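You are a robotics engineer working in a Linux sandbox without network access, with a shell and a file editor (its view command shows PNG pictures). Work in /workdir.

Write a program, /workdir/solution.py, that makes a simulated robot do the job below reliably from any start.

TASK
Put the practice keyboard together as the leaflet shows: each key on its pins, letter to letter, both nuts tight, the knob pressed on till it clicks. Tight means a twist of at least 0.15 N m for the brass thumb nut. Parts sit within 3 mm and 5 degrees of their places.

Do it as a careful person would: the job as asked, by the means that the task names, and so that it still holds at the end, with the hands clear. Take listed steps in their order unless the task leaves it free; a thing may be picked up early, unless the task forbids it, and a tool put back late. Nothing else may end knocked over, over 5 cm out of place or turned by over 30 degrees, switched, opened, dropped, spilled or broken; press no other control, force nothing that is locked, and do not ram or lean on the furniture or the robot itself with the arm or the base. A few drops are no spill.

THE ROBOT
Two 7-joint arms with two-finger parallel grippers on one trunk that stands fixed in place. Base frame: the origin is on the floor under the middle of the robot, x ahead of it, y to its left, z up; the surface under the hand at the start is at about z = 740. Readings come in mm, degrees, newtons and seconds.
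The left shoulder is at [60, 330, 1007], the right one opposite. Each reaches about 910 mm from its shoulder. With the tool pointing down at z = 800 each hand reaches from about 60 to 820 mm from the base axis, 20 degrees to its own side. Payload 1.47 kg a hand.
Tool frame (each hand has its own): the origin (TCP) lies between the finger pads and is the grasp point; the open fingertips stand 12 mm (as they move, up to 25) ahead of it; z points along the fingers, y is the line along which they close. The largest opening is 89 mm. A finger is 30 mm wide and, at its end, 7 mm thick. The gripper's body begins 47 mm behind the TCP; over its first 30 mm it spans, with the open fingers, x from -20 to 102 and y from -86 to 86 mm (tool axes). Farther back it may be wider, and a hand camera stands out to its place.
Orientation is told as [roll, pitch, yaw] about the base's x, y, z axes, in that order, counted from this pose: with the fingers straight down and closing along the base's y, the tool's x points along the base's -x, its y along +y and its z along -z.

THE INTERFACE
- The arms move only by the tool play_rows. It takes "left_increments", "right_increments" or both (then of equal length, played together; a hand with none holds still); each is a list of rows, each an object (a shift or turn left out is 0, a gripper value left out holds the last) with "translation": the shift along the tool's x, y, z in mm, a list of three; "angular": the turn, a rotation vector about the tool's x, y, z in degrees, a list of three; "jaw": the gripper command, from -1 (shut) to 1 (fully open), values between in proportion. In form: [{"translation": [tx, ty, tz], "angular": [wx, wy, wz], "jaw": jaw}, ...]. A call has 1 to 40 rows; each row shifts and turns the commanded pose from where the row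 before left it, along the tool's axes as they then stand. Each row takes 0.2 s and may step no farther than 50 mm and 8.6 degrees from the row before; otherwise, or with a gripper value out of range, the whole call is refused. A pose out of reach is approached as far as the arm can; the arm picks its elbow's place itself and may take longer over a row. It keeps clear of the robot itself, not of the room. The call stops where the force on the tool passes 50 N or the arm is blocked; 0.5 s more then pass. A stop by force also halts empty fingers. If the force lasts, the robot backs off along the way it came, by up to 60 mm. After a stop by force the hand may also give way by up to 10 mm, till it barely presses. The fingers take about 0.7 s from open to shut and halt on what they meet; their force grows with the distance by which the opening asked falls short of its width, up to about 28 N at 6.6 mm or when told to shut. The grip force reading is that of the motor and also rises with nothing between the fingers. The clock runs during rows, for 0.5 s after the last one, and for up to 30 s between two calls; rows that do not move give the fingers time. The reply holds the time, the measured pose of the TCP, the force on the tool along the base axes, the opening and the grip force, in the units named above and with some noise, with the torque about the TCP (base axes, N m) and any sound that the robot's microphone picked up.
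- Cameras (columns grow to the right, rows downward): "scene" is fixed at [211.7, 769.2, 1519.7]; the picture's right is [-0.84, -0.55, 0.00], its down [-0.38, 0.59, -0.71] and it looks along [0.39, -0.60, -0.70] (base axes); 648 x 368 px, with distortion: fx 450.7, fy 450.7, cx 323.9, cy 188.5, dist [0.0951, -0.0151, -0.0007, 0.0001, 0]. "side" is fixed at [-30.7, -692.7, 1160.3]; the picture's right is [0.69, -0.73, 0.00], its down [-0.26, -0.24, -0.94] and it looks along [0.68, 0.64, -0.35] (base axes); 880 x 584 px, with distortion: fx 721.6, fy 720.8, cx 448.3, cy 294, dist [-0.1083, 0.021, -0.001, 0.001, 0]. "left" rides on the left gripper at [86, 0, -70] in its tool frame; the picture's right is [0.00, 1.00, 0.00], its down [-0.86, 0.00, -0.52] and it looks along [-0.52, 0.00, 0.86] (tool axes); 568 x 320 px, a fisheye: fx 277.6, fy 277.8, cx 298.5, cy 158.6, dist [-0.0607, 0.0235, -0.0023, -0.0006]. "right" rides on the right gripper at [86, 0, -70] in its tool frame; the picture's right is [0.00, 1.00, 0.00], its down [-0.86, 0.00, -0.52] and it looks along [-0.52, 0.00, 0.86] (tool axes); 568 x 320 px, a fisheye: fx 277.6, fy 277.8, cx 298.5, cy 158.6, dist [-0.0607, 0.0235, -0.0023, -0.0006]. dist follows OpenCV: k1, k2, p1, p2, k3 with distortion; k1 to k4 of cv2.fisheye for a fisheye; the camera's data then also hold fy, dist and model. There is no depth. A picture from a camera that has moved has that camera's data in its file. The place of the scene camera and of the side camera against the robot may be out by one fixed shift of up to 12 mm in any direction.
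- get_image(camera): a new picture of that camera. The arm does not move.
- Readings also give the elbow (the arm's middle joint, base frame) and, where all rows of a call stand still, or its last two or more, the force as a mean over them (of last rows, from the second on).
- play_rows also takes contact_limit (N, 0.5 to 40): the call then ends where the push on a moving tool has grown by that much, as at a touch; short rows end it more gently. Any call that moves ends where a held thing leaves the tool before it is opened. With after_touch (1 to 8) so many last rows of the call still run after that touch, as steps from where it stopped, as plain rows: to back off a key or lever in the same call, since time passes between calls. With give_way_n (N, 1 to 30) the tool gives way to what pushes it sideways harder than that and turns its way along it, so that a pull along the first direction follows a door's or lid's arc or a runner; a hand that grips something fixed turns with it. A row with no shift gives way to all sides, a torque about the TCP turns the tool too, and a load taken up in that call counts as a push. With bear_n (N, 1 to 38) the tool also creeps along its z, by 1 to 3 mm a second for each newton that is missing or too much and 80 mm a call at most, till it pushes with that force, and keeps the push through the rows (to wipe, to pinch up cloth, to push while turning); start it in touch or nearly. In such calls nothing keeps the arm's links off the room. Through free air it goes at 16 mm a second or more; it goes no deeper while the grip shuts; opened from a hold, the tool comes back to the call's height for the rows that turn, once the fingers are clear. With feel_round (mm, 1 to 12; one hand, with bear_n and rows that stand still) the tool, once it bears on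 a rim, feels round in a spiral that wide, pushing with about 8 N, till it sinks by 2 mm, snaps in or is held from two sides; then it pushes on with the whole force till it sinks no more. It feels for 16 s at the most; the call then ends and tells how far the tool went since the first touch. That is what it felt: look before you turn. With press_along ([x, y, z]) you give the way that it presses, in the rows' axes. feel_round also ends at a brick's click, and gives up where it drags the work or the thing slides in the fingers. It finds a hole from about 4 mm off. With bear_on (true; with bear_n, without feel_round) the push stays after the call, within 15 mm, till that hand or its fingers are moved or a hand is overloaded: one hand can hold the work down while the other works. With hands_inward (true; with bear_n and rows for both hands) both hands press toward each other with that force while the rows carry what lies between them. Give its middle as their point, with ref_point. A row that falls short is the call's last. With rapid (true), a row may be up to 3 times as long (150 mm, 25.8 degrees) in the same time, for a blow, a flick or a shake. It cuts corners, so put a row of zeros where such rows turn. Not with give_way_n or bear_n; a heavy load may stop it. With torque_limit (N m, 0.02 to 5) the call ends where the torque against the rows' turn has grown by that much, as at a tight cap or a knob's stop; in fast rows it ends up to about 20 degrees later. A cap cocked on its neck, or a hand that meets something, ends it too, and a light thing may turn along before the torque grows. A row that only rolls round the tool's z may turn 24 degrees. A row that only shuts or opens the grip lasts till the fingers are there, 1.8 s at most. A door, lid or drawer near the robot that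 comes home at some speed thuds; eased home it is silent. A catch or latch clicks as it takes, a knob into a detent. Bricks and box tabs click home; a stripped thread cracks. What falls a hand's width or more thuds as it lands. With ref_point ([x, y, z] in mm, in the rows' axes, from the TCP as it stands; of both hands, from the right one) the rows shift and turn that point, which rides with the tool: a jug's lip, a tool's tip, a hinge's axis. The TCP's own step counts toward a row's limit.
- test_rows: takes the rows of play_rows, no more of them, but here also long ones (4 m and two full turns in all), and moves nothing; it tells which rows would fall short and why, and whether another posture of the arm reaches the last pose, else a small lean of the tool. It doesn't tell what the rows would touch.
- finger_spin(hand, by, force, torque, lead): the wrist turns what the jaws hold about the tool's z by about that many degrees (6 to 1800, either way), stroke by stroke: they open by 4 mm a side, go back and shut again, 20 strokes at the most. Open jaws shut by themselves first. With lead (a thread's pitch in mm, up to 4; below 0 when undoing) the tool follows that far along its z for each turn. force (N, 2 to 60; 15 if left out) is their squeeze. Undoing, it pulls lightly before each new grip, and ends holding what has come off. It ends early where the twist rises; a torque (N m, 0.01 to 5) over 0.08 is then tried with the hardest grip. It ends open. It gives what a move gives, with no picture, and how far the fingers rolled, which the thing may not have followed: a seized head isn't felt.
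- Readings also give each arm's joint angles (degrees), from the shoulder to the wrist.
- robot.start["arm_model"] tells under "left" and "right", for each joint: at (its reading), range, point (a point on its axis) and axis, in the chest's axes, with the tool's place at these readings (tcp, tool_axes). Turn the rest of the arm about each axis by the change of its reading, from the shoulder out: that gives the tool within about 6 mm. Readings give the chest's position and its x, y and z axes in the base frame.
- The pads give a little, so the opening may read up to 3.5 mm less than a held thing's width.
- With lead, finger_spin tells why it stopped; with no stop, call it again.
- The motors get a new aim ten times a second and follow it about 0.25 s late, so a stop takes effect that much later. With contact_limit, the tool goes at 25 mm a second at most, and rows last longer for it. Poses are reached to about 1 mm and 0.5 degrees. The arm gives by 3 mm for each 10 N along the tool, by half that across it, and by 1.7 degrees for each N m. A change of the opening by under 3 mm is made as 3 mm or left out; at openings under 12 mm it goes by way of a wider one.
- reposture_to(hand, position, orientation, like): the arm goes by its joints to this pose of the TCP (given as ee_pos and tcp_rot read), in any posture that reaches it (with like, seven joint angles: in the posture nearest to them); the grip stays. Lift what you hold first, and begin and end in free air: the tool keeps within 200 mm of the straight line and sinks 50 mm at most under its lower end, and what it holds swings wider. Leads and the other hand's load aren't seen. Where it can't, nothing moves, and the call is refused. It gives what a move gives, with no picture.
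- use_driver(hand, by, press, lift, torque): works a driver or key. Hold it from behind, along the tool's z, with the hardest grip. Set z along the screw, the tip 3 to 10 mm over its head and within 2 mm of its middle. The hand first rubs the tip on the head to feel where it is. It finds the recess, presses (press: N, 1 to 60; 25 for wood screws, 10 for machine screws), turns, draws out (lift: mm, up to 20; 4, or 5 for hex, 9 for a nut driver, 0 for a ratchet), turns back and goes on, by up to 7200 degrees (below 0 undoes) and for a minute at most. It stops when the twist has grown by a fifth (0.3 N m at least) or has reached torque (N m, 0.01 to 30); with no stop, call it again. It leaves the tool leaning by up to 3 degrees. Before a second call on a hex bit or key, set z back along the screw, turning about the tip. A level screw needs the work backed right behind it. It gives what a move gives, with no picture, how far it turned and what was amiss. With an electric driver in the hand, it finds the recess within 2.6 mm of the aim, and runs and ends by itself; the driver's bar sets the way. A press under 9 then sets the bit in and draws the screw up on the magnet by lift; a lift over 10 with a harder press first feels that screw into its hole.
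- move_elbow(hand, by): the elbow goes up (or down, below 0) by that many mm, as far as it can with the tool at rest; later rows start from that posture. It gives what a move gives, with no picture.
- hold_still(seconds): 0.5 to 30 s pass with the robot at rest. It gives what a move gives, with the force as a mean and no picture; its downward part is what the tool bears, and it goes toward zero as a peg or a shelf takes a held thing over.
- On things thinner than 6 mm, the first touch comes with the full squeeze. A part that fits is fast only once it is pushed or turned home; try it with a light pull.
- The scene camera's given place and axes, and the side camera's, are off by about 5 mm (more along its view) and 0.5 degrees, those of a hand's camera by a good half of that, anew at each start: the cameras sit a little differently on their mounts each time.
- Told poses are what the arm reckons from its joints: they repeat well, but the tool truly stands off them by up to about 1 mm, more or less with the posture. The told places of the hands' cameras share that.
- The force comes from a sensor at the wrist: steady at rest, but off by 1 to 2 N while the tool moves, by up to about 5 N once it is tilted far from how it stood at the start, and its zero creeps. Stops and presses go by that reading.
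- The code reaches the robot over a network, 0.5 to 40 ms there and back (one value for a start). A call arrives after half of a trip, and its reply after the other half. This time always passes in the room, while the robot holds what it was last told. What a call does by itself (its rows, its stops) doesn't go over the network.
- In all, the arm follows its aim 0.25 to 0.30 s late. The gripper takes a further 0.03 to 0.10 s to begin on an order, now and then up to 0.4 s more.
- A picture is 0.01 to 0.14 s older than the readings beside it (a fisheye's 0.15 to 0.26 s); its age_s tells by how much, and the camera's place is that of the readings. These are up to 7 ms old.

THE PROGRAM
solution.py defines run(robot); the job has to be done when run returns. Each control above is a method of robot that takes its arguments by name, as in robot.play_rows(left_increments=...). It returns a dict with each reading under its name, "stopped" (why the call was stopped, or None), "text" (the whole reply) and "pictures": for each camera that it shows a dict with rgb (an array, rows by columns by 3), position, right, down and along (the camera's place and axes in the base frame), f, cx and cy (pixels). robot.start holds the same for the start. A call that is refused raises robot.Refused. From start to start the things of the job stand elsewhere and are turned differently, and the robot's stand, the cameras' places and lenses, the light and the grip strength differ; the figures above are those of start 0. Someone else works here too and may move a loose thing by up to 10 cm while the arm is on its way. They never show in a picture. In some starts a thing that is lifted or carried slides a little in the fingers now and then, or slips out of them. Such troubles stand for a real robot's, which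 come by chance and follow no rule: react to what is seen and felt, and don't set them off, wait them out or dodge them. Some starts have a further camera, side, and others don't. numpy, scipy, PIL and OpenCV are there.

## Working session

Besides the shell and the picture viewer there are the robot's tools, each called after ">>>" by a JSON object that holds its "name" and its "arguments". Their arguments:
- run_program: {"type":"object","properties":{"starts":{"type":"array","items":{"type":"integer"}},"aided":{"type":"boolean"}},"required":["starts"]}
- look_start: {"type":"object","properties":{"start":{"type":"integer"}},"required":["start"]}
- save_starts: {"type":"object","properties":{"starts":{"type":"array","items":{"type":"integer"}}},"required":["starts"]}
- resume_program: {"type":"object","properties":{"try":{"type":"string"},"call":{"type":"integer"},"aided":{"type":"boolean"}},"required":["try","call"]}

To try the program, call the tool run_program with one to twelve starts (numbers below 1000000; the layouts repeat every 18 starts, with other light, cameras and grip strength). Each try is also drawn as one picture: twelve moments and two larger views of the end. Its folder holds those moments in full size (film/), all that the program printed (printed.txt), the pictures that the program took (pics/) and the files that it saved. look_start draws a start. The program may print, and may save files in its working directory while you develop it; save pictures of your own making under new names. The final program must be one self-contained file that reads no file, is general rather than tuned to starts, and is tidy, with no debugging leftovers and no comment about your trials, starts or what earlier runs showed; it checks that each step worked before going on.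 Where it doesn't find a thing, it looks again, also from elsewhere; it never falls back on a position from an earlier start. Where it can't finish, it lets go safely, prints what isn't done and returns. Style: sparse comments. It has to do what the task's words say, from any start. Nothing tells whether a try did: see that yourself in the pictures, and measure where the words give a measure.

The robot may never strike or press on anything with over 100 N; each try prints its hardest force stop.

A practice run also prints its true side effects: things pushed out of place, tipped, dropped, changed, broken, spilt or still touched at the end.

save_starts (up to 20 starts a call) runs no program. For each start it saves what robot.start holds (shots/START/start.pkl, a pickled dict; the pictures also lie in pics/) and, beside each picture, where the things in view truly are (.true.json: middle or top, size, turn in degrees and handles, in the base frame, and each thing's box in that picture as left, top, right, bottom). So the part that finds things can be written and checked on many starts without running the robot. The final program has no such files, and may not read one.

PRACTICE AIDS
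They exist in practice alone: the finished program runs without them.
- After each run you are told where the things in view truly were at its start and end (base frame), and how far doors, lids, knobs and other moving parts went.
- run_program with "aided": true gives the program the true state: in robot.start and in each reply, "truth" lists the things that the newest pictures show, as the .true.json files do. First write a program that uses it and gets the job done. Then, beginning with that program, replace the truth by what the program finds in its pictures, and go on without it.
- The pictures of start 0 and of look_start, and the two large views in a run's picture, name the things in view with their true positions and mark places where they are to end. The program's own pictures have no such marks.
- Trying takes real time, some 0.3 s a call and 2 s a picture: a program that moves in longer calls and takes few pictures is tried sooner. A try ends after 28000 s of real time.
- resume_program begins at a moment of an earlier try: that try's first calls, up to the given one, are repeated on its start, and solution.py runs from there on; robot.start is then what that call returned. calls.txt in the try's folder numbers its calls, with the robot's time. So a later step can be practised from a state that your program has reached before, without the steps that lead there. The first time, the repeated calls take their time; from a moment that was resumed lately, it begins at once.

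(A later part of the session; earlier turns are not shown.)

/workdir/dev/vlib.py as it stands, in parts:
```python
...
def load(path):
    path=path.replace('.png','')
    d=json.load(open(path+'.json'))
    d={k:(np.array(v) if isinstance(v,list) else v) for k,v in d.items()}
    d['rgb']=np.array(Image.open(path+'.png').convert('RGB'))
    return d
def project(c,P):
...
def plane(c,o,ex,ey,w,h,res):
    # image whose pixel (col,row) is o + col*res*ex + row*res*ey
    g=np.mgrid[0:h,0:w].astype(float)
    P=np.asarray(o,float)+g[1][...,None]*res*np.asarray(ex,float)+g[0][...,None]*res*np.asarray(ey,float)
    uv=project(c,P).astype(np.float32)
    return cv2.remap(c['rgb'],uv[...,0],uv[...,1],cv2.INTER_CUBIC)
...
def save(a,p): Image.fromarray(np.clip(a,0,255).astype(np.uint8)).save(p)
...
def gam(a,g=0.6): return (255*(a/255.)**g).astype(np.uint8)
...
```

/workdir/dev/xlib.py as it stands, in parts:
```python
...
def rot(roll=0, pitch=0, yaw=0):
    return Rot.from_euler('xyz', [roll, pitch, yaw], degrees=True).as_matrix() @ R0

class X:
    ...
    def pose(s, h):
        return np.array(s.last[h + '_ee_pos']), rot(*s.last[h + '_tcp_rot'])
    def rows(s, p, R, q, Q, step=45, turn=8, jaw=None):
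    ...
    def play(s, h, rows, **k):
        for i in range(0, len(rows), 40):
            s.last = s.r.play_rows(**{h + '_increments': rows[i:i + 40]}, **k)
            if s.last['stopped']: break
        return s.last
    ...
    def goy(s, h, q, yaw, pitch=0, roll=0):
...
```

```bash
cd /workdir/dev; cat > ba.py <<'E'
import pickle, numpy as np, cv2, sys
from vlib import *
from scipy.optimize import least_squares
from scipy.spatial.transform import Rotation as Rot
from scipy.ndimage import map_coordinates
M=pickle.load(open('../runs/004_start0/meta.pkl','rb'))
M=[m for m in M if m[2][m[0]+'_gripper_width']>88 and m[2][m[0]+'_ee_pos'][0]>500]
G0=dict(x0=-60.,pitch=24.,yd=-83.,zb=18.,rd=7.5, f1=-50.,f2=-6.5,f3=70.5,fw=8.3,zf=19.,gx0=-140.,gx1=-85.,gy0=-62.,gp=7.,gw=1.3,zt=40.)
def circle(c,r,n=16):
    a=np.arange(n)*2*np.pi/n
    N=np.stack([np.cos(a),np.sin(a),0*a],1); return np.array(c)+r*N, np.stack([-np.sin(a),np.cos(a),0*a],1)
def seg(a,b,n):
    a=np.array(a,float);b=np.array(b,float);t=(np.arange(n)+.5)/n
    return a+t[:,None]*(b-a), np.tile((b-a)/np.linalg.norm(b-a),(n,1))
def model(g):
    P=[];T=[];K=[]
    def add(pt,k): P.append(pt[0]);T.append(pt[1]);K.extend([k]*len(pt[0]))
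    for i in range(8): add(circle([g['x0']+i*g['pitch'],g['yd'],g['zb']],g['rd']),0)
    for k in('f1','f2','f3'):
        add(seg([-55,g[k]-g['fw'],g['zf']],[105,g[k]-g['fw'],g['zf']],20),1)
        if k!='f3': add(seg([105,g[k]+g['fw'],g['zf']],[-55,g[k]+g['fw'],g['zf']],20),1)
    for i in range(7):
        y=g['gy0']+i*g['gp']
        add(seg([g['gx0']+3,y-g['gw'],g['zt']],[g['gx1']-3,y-g['gw'],g['zt']],6),2)
        add(seg([g['gx1']-3,y+g['gw'],g['zt']],[g['gx0']+3,y+g['gw'],g['zt']],6),2)
        add(seg([g['gx1'],y-1,g['zt']],[g['gx1'],y+1,g['zt']],1),2)
        add(seg([g['gx0'],y+1,g['zt']],[g['gx0'],y-1,g['zt']],1),2)
    return np.vstack(P),np.vstack(T),np.array(K)
def corr(c,d,e=None,intr=None):
    c=dict(c); A=np.stack([c['right'],c['down'],c['along']],1)
    u,s,vt=np.linalg.svd(A);A=u@vt
    c['position']=c['position']+A@d[:3]
    A=A@Rot.from_rotvec(d[3:6],degrees=True).as_matrix()
    if e is not None:
        c['position']=c['position']+e[:3]; A=Rot.from_rotvec(e[3:6],degrees=True).as_matrix()@A
    c['right'],c['down'],c['along']=A.T
    if intr is not None:
        c['f']=c['f']+intr[0];c['fy']=c['fy']+intr[0];c['cx']=c['cx']+intr[1];c['cy']=c['cy']+intr[2];c['dist']=c['dist']+np.array([intr[3]*.01,0,0,0])
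    return c
def world(b,P):
    R=Rot.from_euler('z',b[2],degrees=True).as_matrix(); return P@R.T+np.array([b[0],b[1],740.])
def measure(c,W,Wt,K,r):
    uv=project(c,W); t=project(c,Wt)-uv; t/=np.linalg.norm(t,axis=1)[:,None]
    n=np.stack([-t[:,1],t[:,0]],1) # outward? check sign through z-up ccw seen from above
    s=np.arange(-r-1,r+1.01,.25)
    im=c['rgb'].astype(np.float32)
    prof=0
    for o in(-1,0,1):
        q=(uv[:,None]+s[None,:,None]*n[:,None]+o*.7*t[:,None]).astype(np.float32)
        prof=prof+cv2.remap(im,q[...,0],q[...,1],cv2.INTER_CUBIC)/3
    Y=prof@np.array([.3,.59,.11])
    f=np.where((K==0)[:,None],Y+.5*(prof[...,0]-prof[...,2]),np.where((K==1)[:,None],prof[...,0]-prof[...,2],-Y))
    g=f[:,:-8]-f[:,8:]
    s=s[4:-4]
    j=np.argmax(g,1); ok=(j>0)&(j<len(s)-1)&(g.max(1)>10)&(uv[:,0]>40)&(uv[:,0]<555)&(uv[:,1]>6)&(uv[:,1]<314)
    j=np.clip(j,1,len(s)-2);i=np.arange(len(j))
    a,b,cc=g[i,j-1],g[i,j],g[i,j+1]
    d=s[j]+.25*.5*(a-cc)/np.minimum(a-2*b+cc,-1e-6)
    ok&=prof.max(2).min(1)>35
    return uv+d[:,None]*n,n,ok
if __name__=='__main__':
    keys=[k for k in G0 if k not in('x0','yd')]
    N=len(M)
    def unpack(x):
        g=dict(G0); g.update(zip(keys,x[:len(keys)])); o=len(keys)
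        b=x[o:o+3];d={'left':x[o+3:o+9],'right':x[o+9:o+15]};intr=x[o+15:o+19];e=x[o+19:].reshape(N,6)
        return g,b,d,intr,e
    x=np.r_[[G0[k] for k in keys],620.5,39.5,-90.2,np.zeros(16),np.zeros(6*N)]
    for it,r in enumerate([5,4,3,2.5,2,1.5,1.5]):
        g,b,d,intr,e=unpack(x); P,T,K=model(g)
        obs=[]
        for i,(h,c,_) in enumerate(M):
            q,n,ok=measure(corr(c,d[h],e[i],intr),world(b,P),world(b,P+T*.1),K,r)
            if it<2: ok&=K!=2
            obs.append((q,n,ok))
        def res(x,prior=True):
            g,b,d,intr,e=unpack(x); P,T,K=model(g); W=world(b,P); out=[]
            for i,(h,c,_) in enumerate(M):
                q,n,ok=obs[i]; out.append(((project(corr(c,d[h],e[i],intr),W[ok])-q[ok])*n[ok]).sum(1))
            if not prior: return out
            out=np.concatenate(out); out=out/np.sqrt(np.sqrt(1+(out/.3)**2))
            return np.r_[out,(e/np.array([.3,.3,.3,.05,.05,.05])).ravel()*.5,d['left']/[3,3,3,.3,.3,.3]*.3,d['right']/[3,3,3,.3,.3,.3]*.3,intr*float(sys.argv[1]),(x[:len(keys)]-[G0[k] for k in keys])*.05]
        x=least_squares(res,x,max_nfev=4,x_scale='jac').x
        o=res(x,False); print(r,np.median(np.abs(np.concatenate(o))),sum(map(len,o)))
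    g,b,d,intr,e=unpack(x); np.set_printoptions(precision=2,suppress=True,linewidth=150)
    print({k:round(float(v),2) for k,v in g.items()},b,d,intr)
    for i in range(N): print(M[i][0][0],M[i][2][M[i][0]+'_tcp_rot'],e[i],len(o[i]),round(np.median(np.abs(o[i])),2))
    pickle.dump((g,b,d,intr,[corr(c,d[h],e[i],intr) for i,(h,c,_) in enumerate(M)]),open('ba.pkl','wb'))
E
time python3 ba.py 100
```

```text
5 0.4908903322455308 2852
4 0.2024590285191627 3702
3 0.1399991955155136 5322
2.5 0.13345953782789255 5790
2 0.13449641991964179 5828
1.5 0.13447946109739942 5802
1.5 0.1343326545462586 5797
{'x0': -60.0, 'pitch': 23.42, 'yd': -83.0, 'zb': 19.21, 'rd': 7.07, 'f1': -52.14, 'f2': -10.26, 'f3': 63.41, 'fw': 8.09, 'zf': 20.52, 'gx0': -139.71, 'gx1': -85.66, 'gy0': -60.16, 'gp': 6.47, 'gw': 1.48, 'zt': 38.57} [623.69  37.79 -90.38] {'left': array([ 1.15,  3.24,  5.87, -0.12,  0.07,  0.13]), 'right': array([ 1.17, -2.81, -4.2 ,  0.06, -0.11,  0.3 ])} [ 0.  0. -0.  0.]
l [0.0, 0.0, -0.1] [-0.41  0.02 -0.3  -0.    0.04  0.01] 304 0.13
l [0.0, 0.0, -0.1] [-0.31 -0.01 -0.23 -0.03  0.03  0.01] 277 0.12
l [0.1, -14.8, 0.4] [-1.04 -0.23 -0.62 -0.02  0.05 -0.01] 100 0.16
l [-0.2, -5.3, -0.3] [-0.75 -0.1  -0.07 -0.04  0.05 -0.  ] 210 0.13
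l [0.2, -14.6, -0.1] [-0.37  0.    0.47 -0.04 -0.   -0.  ] 28 0.43
l [-0.1, 4.5, -0.1] [ 0.01 -0.28  0.35 -0.03 -0.02 -0.01] 170 0.12
l [0.0, 0.1, 45.2] [-0.54 -0.03 -0.13 -0.01  0.04 -0.  ] 220 0.11
l [0.2, 0.1, 90.0] [-0.46  0.05 -0.24 -0.02  0.04  0.02] 311 0.14
l [-0.1, -0.1, 134.9] [-0.65  0.07 -0.3  -0.02  0.04  0.02] 300 0.11
l [-0.2, 14.8, -180.0] [-0.67 -0.15 -0.21 -0.04  0.06 -0.02] 270 0.14
l [0.1, 28.5, -179.7] [-0.88  0.08 -0.13 -0.03  0.05 -0.03] 190 0.13
l [-0.1, 28.0, 179.9] [-0.79  0.21 -0.1  -0.01  0.04 -0.05] 231 0.13
l [0.0, 9.8, -135.3] [-0.28 -0.25 -0.1  -0.02  0.03 -0.01] 304 0.12
l [0.2, -0.1, -90.0] [-0.47 -0.09  0.08  0.01  0.03  0.02] 271 0.1
r [-0.2, -0.1, -0.3] [ 2.17 -0.12  0.44  0.02 -0.23 -0.13] 120 0.24
r [-0.2, 0.1, 0.2] [ 1.88  0.01  0.14  0.02 -0.11 -0.19] 117 0.23
r [0.3, -15.0, -0.2] [ 1.67 -0.05  0.46  0.01 -0.07 -0.08] 64 0.38
r [-0.1, -4.9, 0.4] [ 1.96 -0.19 -0.04  0.01 -0.07 -0.13] 88 0.41
r [0.0, -14.8, -0.3] [-0. -0.  0.  0.  0.  0.] 0 nan
r [-0.1, -0.2, -44.9] [-1.4   1.18 -0.33  0.06  0.09  0.16] 301 0.14
r [0.2, 0.2, -90.2] [-0.53  1.23  0.06  0.1   0.04  0.06] 282 0.14
r [0.1, 0.0, -134.8] [ 0.64  0.67 -0.09  0.05 -0.04 -0.01] 304 0.12
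r [-0.1, 14.9, 180.0] [ 0.5  -0.22  0.06 -0.02 -0.03  0.03] 277 0.12
r [0.0, 28.2, -180.0] [ 0.55 -0.07  0.51 -0.02 -0.01  0.01] 206 0.12
r [0.2, 27.8, 179.8] [ 0.57  0.24  0.5   0.   -0.06  0.01] 266 0.13
r [0.0, 10.1, 135.3] [ 0.16 -0.83 -0.07 -0.05 -0.01  0.13] 298 0.11
r [0.1, 0.0, 89.7] [-0.54 -1.13 -0.12 -0.08  0.03  0.12] 288 0.15
numpy/_core/fromnumeric.py:3860: RuntimeWarning: Mean of empty slice.
  return _methods._mean(a, axis=axis, dtype=dtype,
numpy/_core/_methods.py:144: RuntimeWarning: invalid value encountered in scalar divide
  ret = ret.dtype.type(ret / rcount)

real	0m18.984s
user	0m24.023s
sys	0m0.456s
```

```bash
cd /workdir/dev; sed -i "s/G0=dict(.*/G0=dict(x0=-60.,pitch=23.5,yd=-83.,zb=19.,rd=7.1, f1=-52.2,f2=-10.3,f3=63.4,fw=8.1,zf=20.5,gx0=-139.7,gx1=-85.6,gy0=-60.2,gp=6.5,gw=1.48,zt=38.6)/; s/620.5,39.5,-90.2,np.zeros(16)/623.3,37.8,-90.38,1.15,3.24,5.87,-.12,.07,.13,1.2,-4.8,-4.2,0,-.1,.3,np.zeros(4)/" ba.py; python3 ba.py 100 2>/dev/null; python3 ba.py 0.01 2>/dev/null | sed -n 7,8p;  python3 ba.py 100 >/dev/null 2>&1
```

```text
5 0.27870067647930197 4546
4 0.14972974888115756 4666
3 0.1274057428051789 6516
2.5 0.12844036052943045 6522
2 0.12852907113626616 6514
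1.5 0.12804678606944367 6503
1.5 0.1284048804606981 6500
{'x0': -60.0, 'pitch': 23.5, 'yd': -83.0, 'zb': 20.02, 'rd': 7.11, 'f1': -52.04, 'f2': -10.01, 'f3': 63.9, 'fw': 8.16, 'zf': 21.32, 'gx0': -139.82, 'gx1': -85.69, 'gy0': -59.99, 'gp': 6.48, 'gw': 1.49, 'zt': 39.46} [624.09  38.1  -89.97] {'left': array([ 0.68,  3.55,  4.66, -0.13,  0.22, -0.23]), 'right': array([ 0.64, -4.65, -6.13, -0.1 ,  0.09, -0.17])} [-0.  0.  0. -0.]
l [0.0, 0.0, -0.1] [ 0.   -0.04 -0.07 -0.   -0.   -0.01] 304 0.11
l [0.0, 0.0, -0.1] [ 0.19  0.04 -0.17 -0.02 -0.   -0.  ] 278 0.12
l [0.1, -14.8, 0.4] [-0.02 -0.14 -0.32 -0.    0.01 -0.03] 100 0.13
l [-0.2, -5.3, -0.3] [ 0.13 -0.18 -0.07 -0.    0.01 -0.01] 211 0.12
l [0.2, -14.6, -0.1] [-0.06  0.    0.41 -0.03 -0.02  0.01] 27 0.18
l [-0.1, 4.5, -0.1] [-0.05  0.11  0.31 -0.01 -0.02 -0.01] 170 0.12
l [0.0, 0.1, 45.2] [-0.01 -0.1   0.09 -0.01 -0.01 -0.  ] 221 0.1
l [0.2, 0.1, 90.0] [ 0.14 -0.03 -0.09 -0.01 -0.    0.01] 311 0.14
l [-0.1, -0.1, 134.9] [-0.09 -0.01 -0.16 -0.02  0.01  0.  ] 300 0.11
l [-0.2, 14.8, -180.0] [-0.03 -0.13 -0.06 -0.03  0.02 -0.01] 270 0.13
l [0.1, 28.5, -179.7] [ 0.11  0.04 -0.04  0.01 -0.01  0.01] 190 0.11
l [-0.1, 28.0, 179.9] [ 0.07 -0.11  0.04 -0.01 -0.02 -0.03] 231 0.15
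l [0.0, 9.8, -135.3] [ 0.22 -0.14  0.04 -0.02 -0.   -0.  ] 305 0.12
l [0.2, -0.1, -90.0] [-0.1  -0.05  0.17  0.    0.    0.04] 271 0.12
r [-0.2, -0.1, -0.3] [ 0.01  0.07  0.04 -0.   -0.01  0.  ] 307 0.17
r [-0.2, 0.1, 0.2] [ 0.06  0.12 -0.06  0.   -0.01 -0.01] 298 0.13
r [0.3, -15.0, -0.2] [ 0.05 -0.01 -0.28  0.01  0.   -0.02] 162 0.18
r [-0.1, -4.9, 0.4] [-0.15  0.01 -0.14 -0.    0.01 -0.03] 273 0.17
r [0.0, -14.8, -0.3] [-0.15  0.    0.4   0.01 -0.02  0.  ] 47 0.13
r [-0.1, -0.2, -44.9] [ 0.02  0.2   0.01  0.02 -0.02  0.02] 301 0.11
r [0.2, 0.2, -90.2] [-0.18  0.06  0.18  0.01  0.02  0.04] 282 0.12
r [0.1, 0.0, -134.8] [ 0.02 -0.05 -0.05 -0.    0.01 -0.  ] 305 0.11
r [-0.1, 14.9, 180.0] [-0.1   0.01 -0.11 -0.    0.01 -0.01] 275 0.13
r [0.0, 28.2, -180.0] [ 0.05  0.12 -0.08  0.02 -0.01  0.02] 209 0.1
r [0.2, 27.8, 179.8] [-0.05  0.1   0.1   0.01 -0.04 -0.01] 266 0.14
r [0.0, 10.1, 135.3] [-0.12  0.04 -0.16 -0.01  0.02  0.01] 298 0.12
r [0.1, 0.0, 89.7] [ 0.04  0.04  0.09 -0.   -0.   -0.  ] 288 0.16
1.5 0.12799131266358613 6500
{'x0': -60.0, 'pitch': 23.51, 'yd': -83.0, 'zb': 20.02, 'rd': 7.11, 'f1': -52.03, 'f2': -9.98, 'f3': 63.94, 'fw': 8.17, 'zf': 21.31, 'gx0': -139.86, 'gx1': -85.69, 'gy0': -59.98, 'gp': 6.48, 'gw': 1.49, 'zt': 39.47} [624.07  38.13 -89.98] {'left': array([ 0.71,  3.58,  4.73, -0.14,  0.27, -0.23]), 'right': array([ 0.66, -4.62, -6.05, -0.11,  0.15, -0.16])} [-0.2   0.28  0.05  0.02]
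```

```bash
cd /workdir/dev; cat > geo.py <<'E'
from vlib import *
import pickle
from scipy.spatial.transform import Rotation as Rot
g,b,d,intr,C=pickle.load(open('ba.pkl','rb'))
Rb=Rot.from_euler('z',b[2],degrees=True).as_matrix(); ob=np.array([b[0],b[1],740.])
def W(P): return np.asarray(P,float)@Rb.T+ob
def B(P): return (np.asarray(P,float)-ob)@Rb
def view(c,o,ex,ey,w,h,res):
    return plane(c,W(o),Rb@np.array(ex,float),Rb@np.array(ey,float),int(w/res),int(h/res),res)
def ticks(im,u0,v0,res,sv=-1,step=5,lab=10):
    im=np.ascontiguousarray(im); h,w=im.shape[:2]
    for u in range(int(np.ceil(u0/step)*step),int(u0+w*res),step):
        p=int(round((u-u0)/res)); cv2.line(im,(p,0),(p,8 if u%lab else 14),(255,255,0),1)
        if u%lab==0: cv2.putText(im,str(u),(p-12,26),0,0.4,(255,255,0),1)
    for v in range(-400,1200,step):
        p=int(round((v-v0)/res*sv))
        if 0<=p<h:
            cv2.line(im,(0,p),(8,p),(255,255,0),1)
            if v%lab==0: cv2.putText(im,str(v),(10,p+4),0,0.4,(255,255,0),1)
    return im
E
python3 -c "
from geo import *
for i,c in enumerate(C): print(i,B(c['position']).round(),end='; ')
ims=[]
for Y,idx,z1,h in ((63.9,[2,3,16,17],45,30),(-10,[3,17,10],36,20),(-52,[10,23],36,20)):
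  for i in idx:
    ims.append(ticks(gam(view(C[i],[-80,Y,z1],[1,0,0],[0,0,-1],210,h,.14),.5),-80,z1,.14))
save(np.vstack(ims),'/tmp/a.png')
"
```

```text
0 [  -3. -125.  236.]; 1 [-18. -98. 159.]; 2 [ 23. -84. 126.]; 3 [ 21. -96. 118.]; 4 [-113.  -23.  131.]; 5 [-113.  -62.  162.]; 6 [ 78. -85. 211.]; 7 [123. -15. 211.]; 8 [ 87.  52. 202.]; 9 [  9.  44. 223.]; 10 [ 24.  21. 161.]; 11 [ 24. -29. 161.]; 12 [-54.  40. 217.]; 13 [-117.  -13.  210.]; 14 [  -2. -136.  240.]; 15 [  62. -109.  165.]; 16 [ 21. -97. 128.]; 17 [  22. -108.  123.]; 18 [115. -36. 132.]; 19 [-92. -93. 216.]; 20 [-118.  -12.  216.]; 21 [-77.  62. 208.]; 22 [ 10.  53. 232.]; 23 [ 25.  28. 171.]; 24 [ 25. -20. 172.]; 25 [ 60.  45. 226.]; 26 [124. -17. 215.]; 
```

View /tmp/a.png

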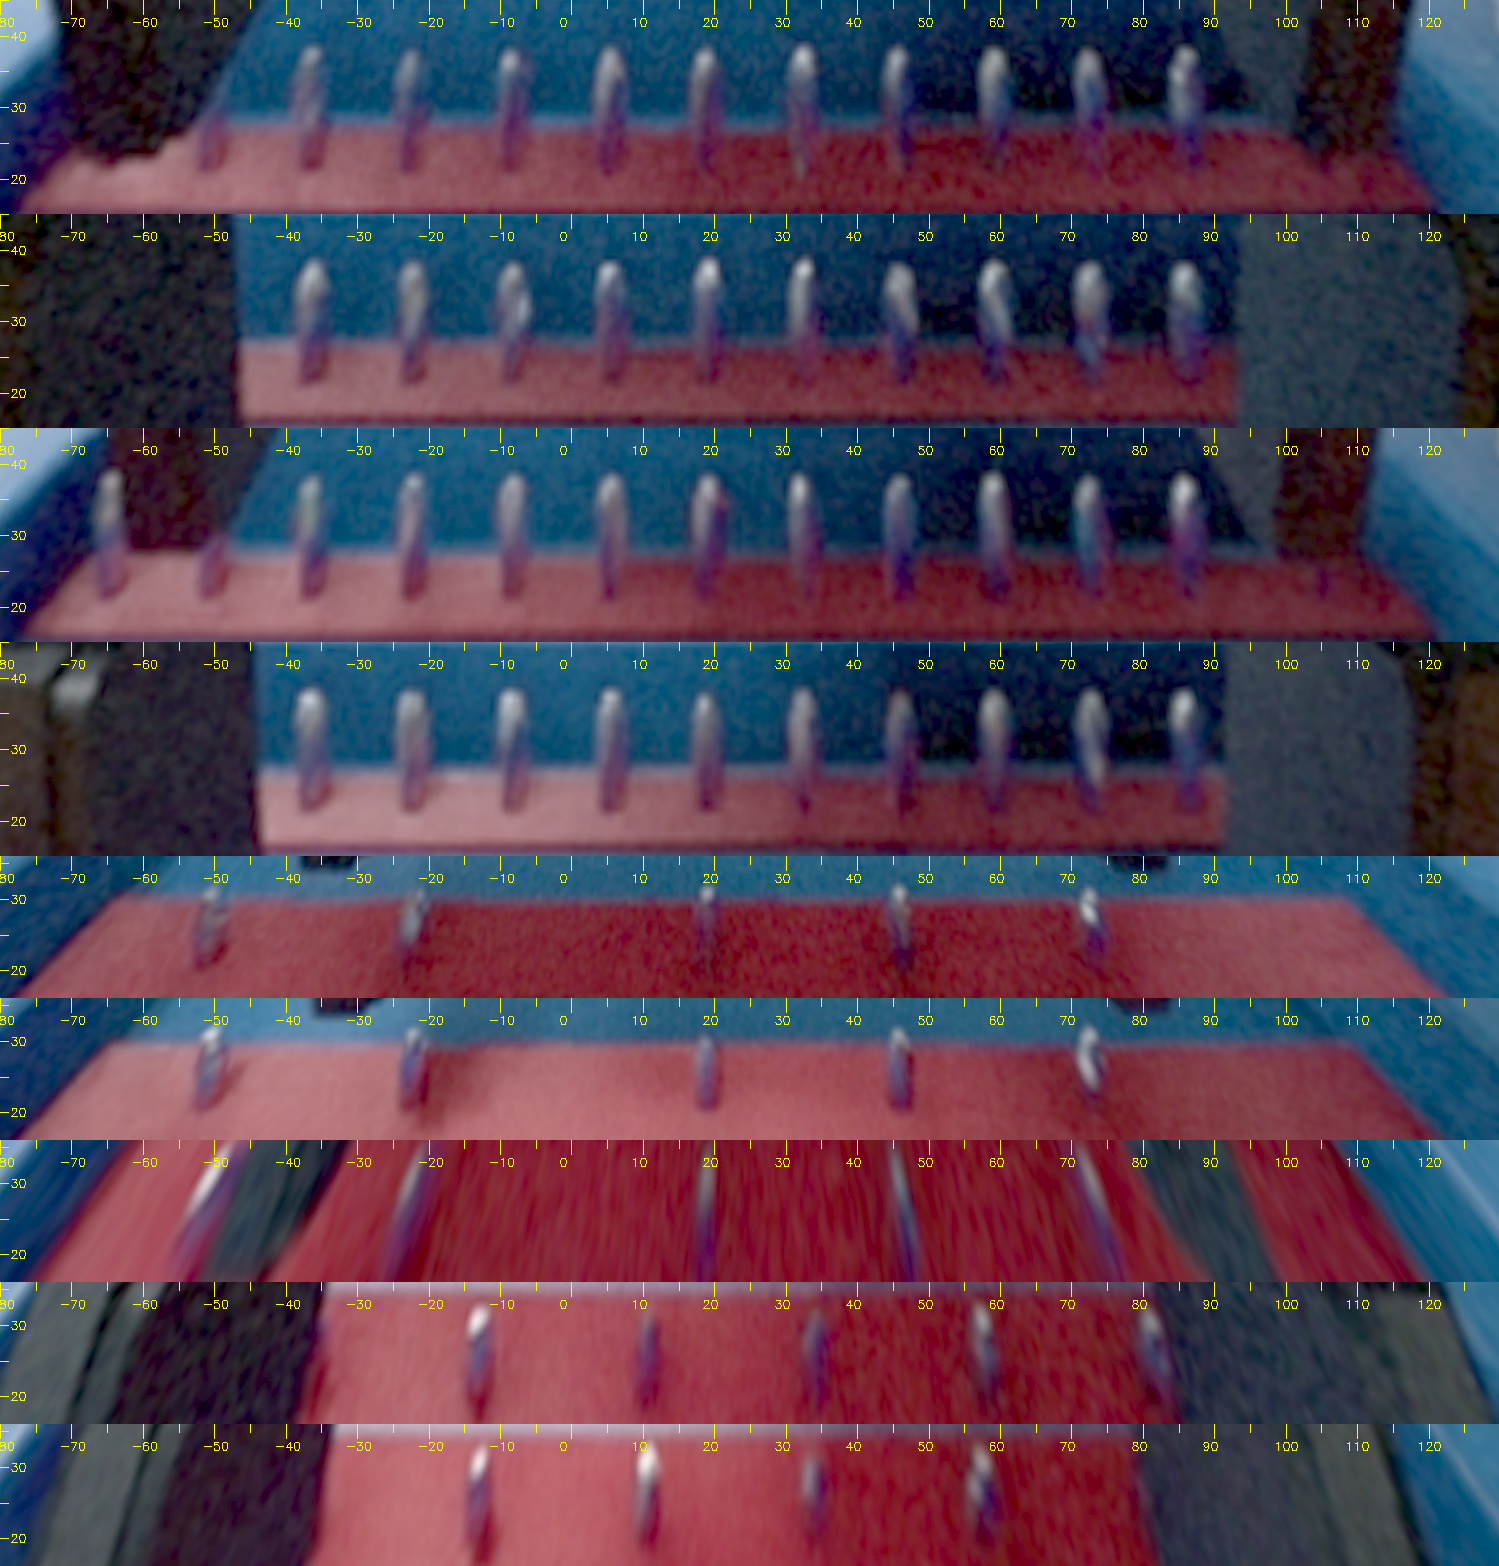

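```bash
cd /workdir/dev; python3 -c "
from geo import *
def med(idx,o,w,h,res):
    A=[]
    for i in idx:
        a=view(C[i],o,[1,0,0],[0,-1,0],w,h,res).astype(float); 
        m=a.max(2)<22
        a[m]=np.nan; A.append(a)
    return np.nan_to_num(np.nanmedian(A,0)).astype(np.uint8)
idx=[0,1,2,3,4,5,6,7,8,9,10,11,12,13,14,15,16,17,18,19,20,21,22,23,24,25,26]
a=ticks(gam(med(idx,[-165,105,39.5],330,215,.22)),-165,105,.22)
ims=[a]
r=[]
for Y,z in((64,36.5),(-10,30),(-52,30)):
    r.append(ticks(gam(med(idx,[0,Y+12,z],50,24,.1),.5),0,Y+12,.1,step=1,lab=5))
ims.append(np.hstack(r))
save(np.vstack(ims),'/tmp/a.png')
" 2>/dev/null
```

```text
bash:  1451 Killed                     python3 -c "
from geo import *
def med(idx,o,w,h,res):
    A=[]
    for i in idx:
        a=view(C[i],o,[1,0,0],[0,-1,0],w,h,res).astype(float); 
        m=a.max(2)<22
        a[m]=np.nan; A.append(a)
    return np.nan_to_num(np.nanmedian(A,0)).astype(np.uint8)
idx=[0,1,2,3,4,5,6,7,8,9,10,11,12,13,14,15,16,17,18,19,20,21,22,23,24,25,26]
a=ticks(gam(med(idx,[-165,105,39.5],330,215,.22)),-165,105,.22)
ims=[a]
r=[]
for Y,z in((64,36.5),(-10,30),(-52,30)):
    r.append(ticks(gam(med(idx,[0,Y+12,z],50,24,.1),.5),0,Y+12,.1,step=1,lab=5))
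ims.append(np.hstack(r))
save(np.vstack(ims),'/tmp/a.png')
" 2> /dev/null
```

View /tmp/a.png

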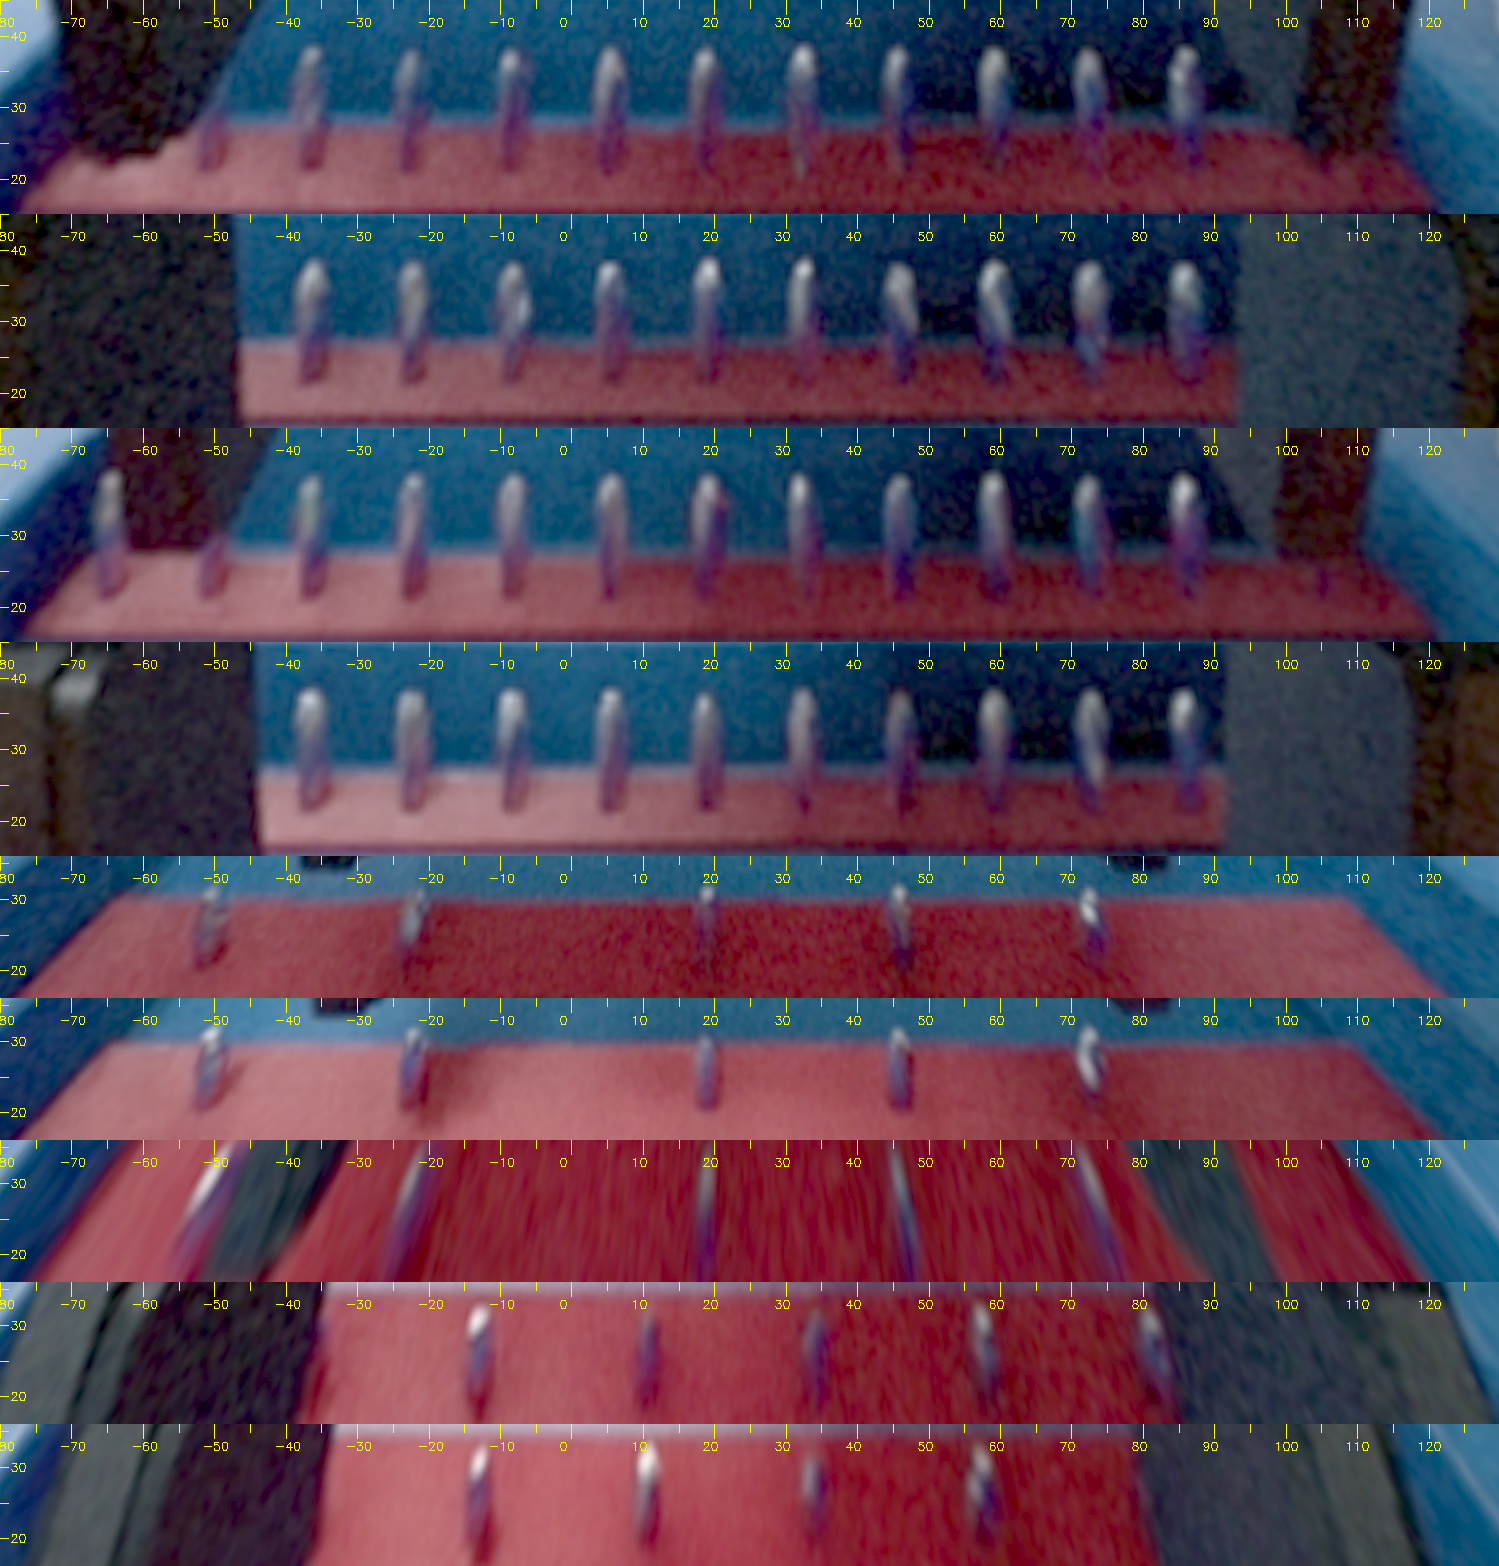

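```bash
cd /workdir/dev; cat >> geo.py <<'E'
def med(idx,o,w,h,res,ex=[1,0,0],ey=[0,-1,0]):
    A=np.array([view(C[i],o,ex,ey,w,h,res) for i in idx])
    m=A.max(3)<22
    A[m]=0; A.sort(0)
    k=np.minimum((m.sum(0)+len(idx))//2,len(idx)-1)
    return np.take_along_axis(A,k[None,...,None],0)[0]
ALL=list(range(27))
E
python3 -c "
from geo import *
a=ticks(gam(med(ALL,[-165,105,39.5],330,215,.22)),-165,105,.22)
ims=[a]
r=[]
for Y,z in((64,36.5),(-10,30),(-52,30)):
    r.append(ticks(gam(med(ALL,[0,Y+12,z],50,24,.1),.5),0,Y+12,.1,step=1,lab=5))
ims.append(np.hstack(r))
save(np.vstack(ims),'/tmp/a.png')
" && echo ok
```

```text
ok
```

View /tmp/a.png

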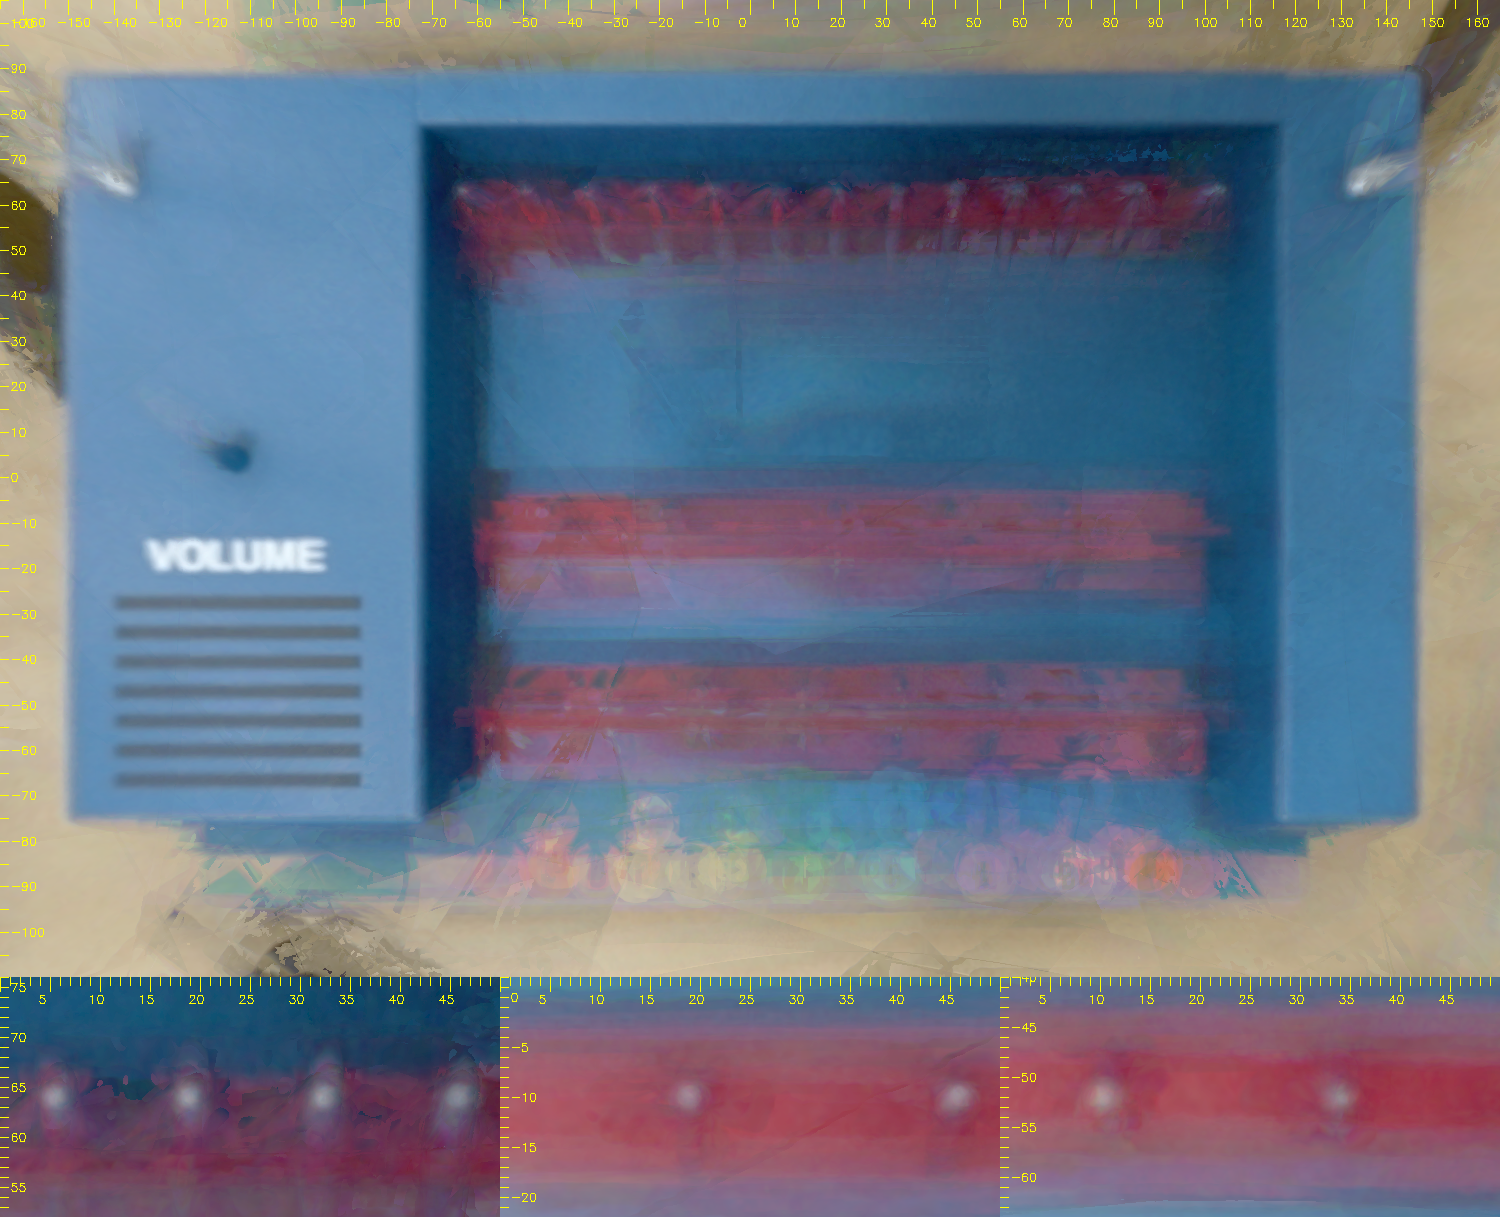

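```bash
cd /workdir/dev; python3 -c "
from geo import *
r=[]
for (X,Y,idx,z1) in ((-137,64,[0,1,4,5,6,7,13,19,20],70),(135,64,[0,7,14,15,18,19,20,26],70),(-112.8,4,[1,3,5,6,7,9,21,22,26],70)):
    r.append(ticks(gam(med(idx,[X-15,Y,z1],30,36,.1,[1,0,0],[0,0,-1]),.8),X-15,z1,.1,step=1,lab=5))
a=np.hstack(r)
r=[]
for (X,Y,z) in ((-137,64,58),(135,64,58),(-112.8,4,51)):
    r.append(ticks(gam(med(ALL,[X-15,Y+15,z],30,30,.1),.8),X-15,Y+15,.1,step=1,lab=5))
b_=np.hstack(r)
c=ticks(gam(med([4,18,2,16,0,14,1,15],[-170,235,12],340,120,.3778)),-170,235,.3778)[:,:900]
save(np.vstack([a,b_,np.pad(c,((0,0),(0,900-c.shape[1]),(0,0)))]),'/tmp/a.png')
" && echo ok
```

```text
ok
```

View /tmp/a.png

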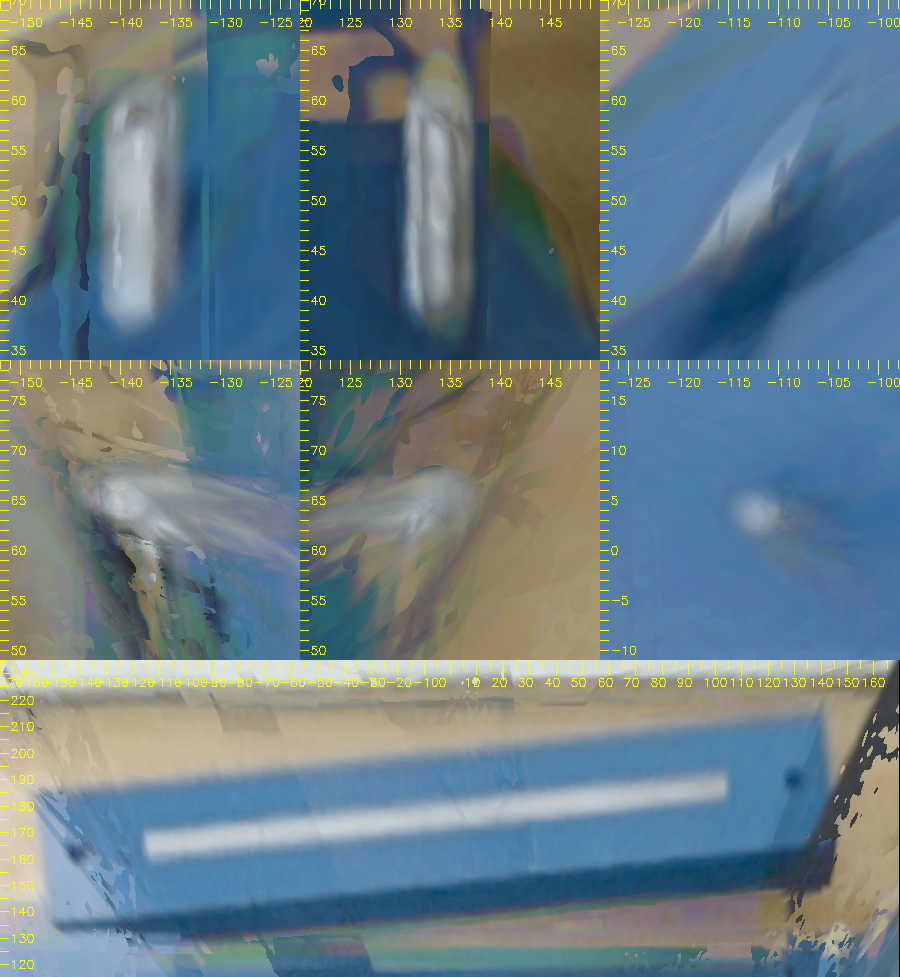

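```bash
cd /workdir/dev && grep -m1 "commanded" ../runs/004_start0/log.txt | sed 's/.*stopped in/stopped in/'; cat > e3.py <<'E'
def run(robot):
    x = X(robot)
    h = 'left'
    x.goy('right', [380, -400, 1050], -20)
    p, R = x.pose(h)
    def mv(q, Q=None, still=0, **k):
        nonlocal p, R
        q = np.array(q, float); Q = R if Q is None else Q
        x.play(h, x.rows(p, R, q, Q, **k) + [{}] * still); p, R = q, Q
        L = x.last; e = np.array(L[h + '_ee_pos']) - p
        er = Rot.from_matrix(rot(*L[h + '_tcp_rot']) @ R.T).as_rotvec(degrees=True)
        x.last = L2 = robot.hold_still(seconds=0.5); e2 = np.array(L2[h + '_ee_pos']) - p
        er2 = Rot.from_matrix(rot(*L2[h + '_tcp_rot']) @ R.T).as_rotvec(degrees=True)
        print(q, L['time'], e.round(1), er.round(1), '|', e2.round(1), er2.round(1), L2[h+'_ft_force'], file=x.f)
    mv([580, 60, 850], rot())
    mv([580, 60, 850])
    for i in range(1, 7): mv([580, 60 + .2 * i, 850])
    for i in range(1, 7): mv([580 + .2 * i, 61.2, 850])
    for i in range(1, 5): mv([581.2, 61.2, 850], rot(0, 0, .1 * i))
    for i in range(1, 8): mv([581.2, 61.2, 850 - 5 * i], step=2)
    for i in range(4):
        mv([500, 300, 850], rot(0, 0, 60), still=2)
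        mv([580, -50, 820], rot(0, 0, 0), still=2)
    t = robot.test_rows(left_increments=[{'translation': [-100, 0, 0]}, {'translation': [-100, 0, 0]}])
    print(t, file=x.f)
    x.f.flush()
E
cat xlib.py e3.py > ../solution.py
```

```text
stopped in row 22 (right hand): the force on the tool changed by as much as was asked; the commanded pose now lies on the row's line, as far along as the tool got
```

>>> {"name": "run_program", "arguments": {"starts": [0]}}

```text
start 0: the program ran to its end; ended at 79 s after 68 calls; force stops 0; side effects: none; picture: runs/005_start0/film.png
truly, at the start (base frame, mm): low c piano key middle [885.0, 386.0, 748.0], turned -158.0 degrees; black piano key middle [683.0, 232.0, 753.0], turned 113.0 degrees; note d piano key middle [497.0, -327.0, 748.0], turned -81.0 degrees; black piano key middle [476.0, 138.0, 753.0], turned -36.0 degrees; note e piano key middle [576.0, 349.0, 748.0], turned -94.0 degrees; note f piano key middle [768.0, -241.0, 748.0], turned 82.0 degrees; black piano key middle [684.0, -383.0, 753.0], turned -149.0 degrees; note g piano key middle [453.0, 291.0, 748.0], turned 90.0 degrees; black piano key middle [662.0, 419.0, 753.0], turned 77.0 degrees; note a piano key middle [572.0, -186.0, 748.0], turned -97.0 degrees; black piano key middle [751.0, -158.0, 753.0], turned -119.0 degrees; note b piano key middle [644.0, 514.0, 748.0], turned 71.0 degrees; high c piano key middle [710.0, 297.0, 748.0], turned -93.0 degrees; top panel middle [800.0, 43.0, 746.0], turned -84.0 degrees; brass thumb nut middle [884.0, -251.0, 748.0], turned 121.0 degrees; brass thumb nut middle [772.0, -297.0, 748.0], turned 18.0 degrees
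truly, at the end (base frame, mm): low c piano key middle [885.0, 386.0, 748.0], turned -158.0 degrees; black piano key middle [683.0, 232.0, 753.0], turned 113.0 degrees; note d piano key middle [497.0, -327.0, 748.0], turned -81.0 degrees; black piano key middle [476.0, 138.0, 753.0], turned -36.0 degrees; note e piano key middle [576.0, 349.0, 748.0], turned -94.0 degrees; note f piano key middle [768.0, -241.0, 748.0], turned 82.0 degrees; black piano key middle [684.0, -383.0, 753.0], turned -149.0 degrees; note g piano key middle [453.0, 291.0, 748.0], turned 90.0 degrees; black piano key middle [662.0, 419.0, 753.0], turned 77.0 degrees; note a piano key middle [572.0, -186.0, 748.0], turned -97.0 degrees; black piano key middle [751.0, -158.0, 753.0], turned -119.0 degrees; note b piano key middle [644.0, 514.0, 748.0], turned 71.0 degrees; high c piano key middle [710.0, 297.0, 748.0], turned -93.0 degrees; top panel middle [800.0, 43.0, 746.0], turned -84.0 degrees; brass thumb nut middle [884.0, -251.0, 748.0], turned 121.0 degrees; brass thumb nut middle [772.0, -297.0, 748.0], turned 18.0 degrees
```

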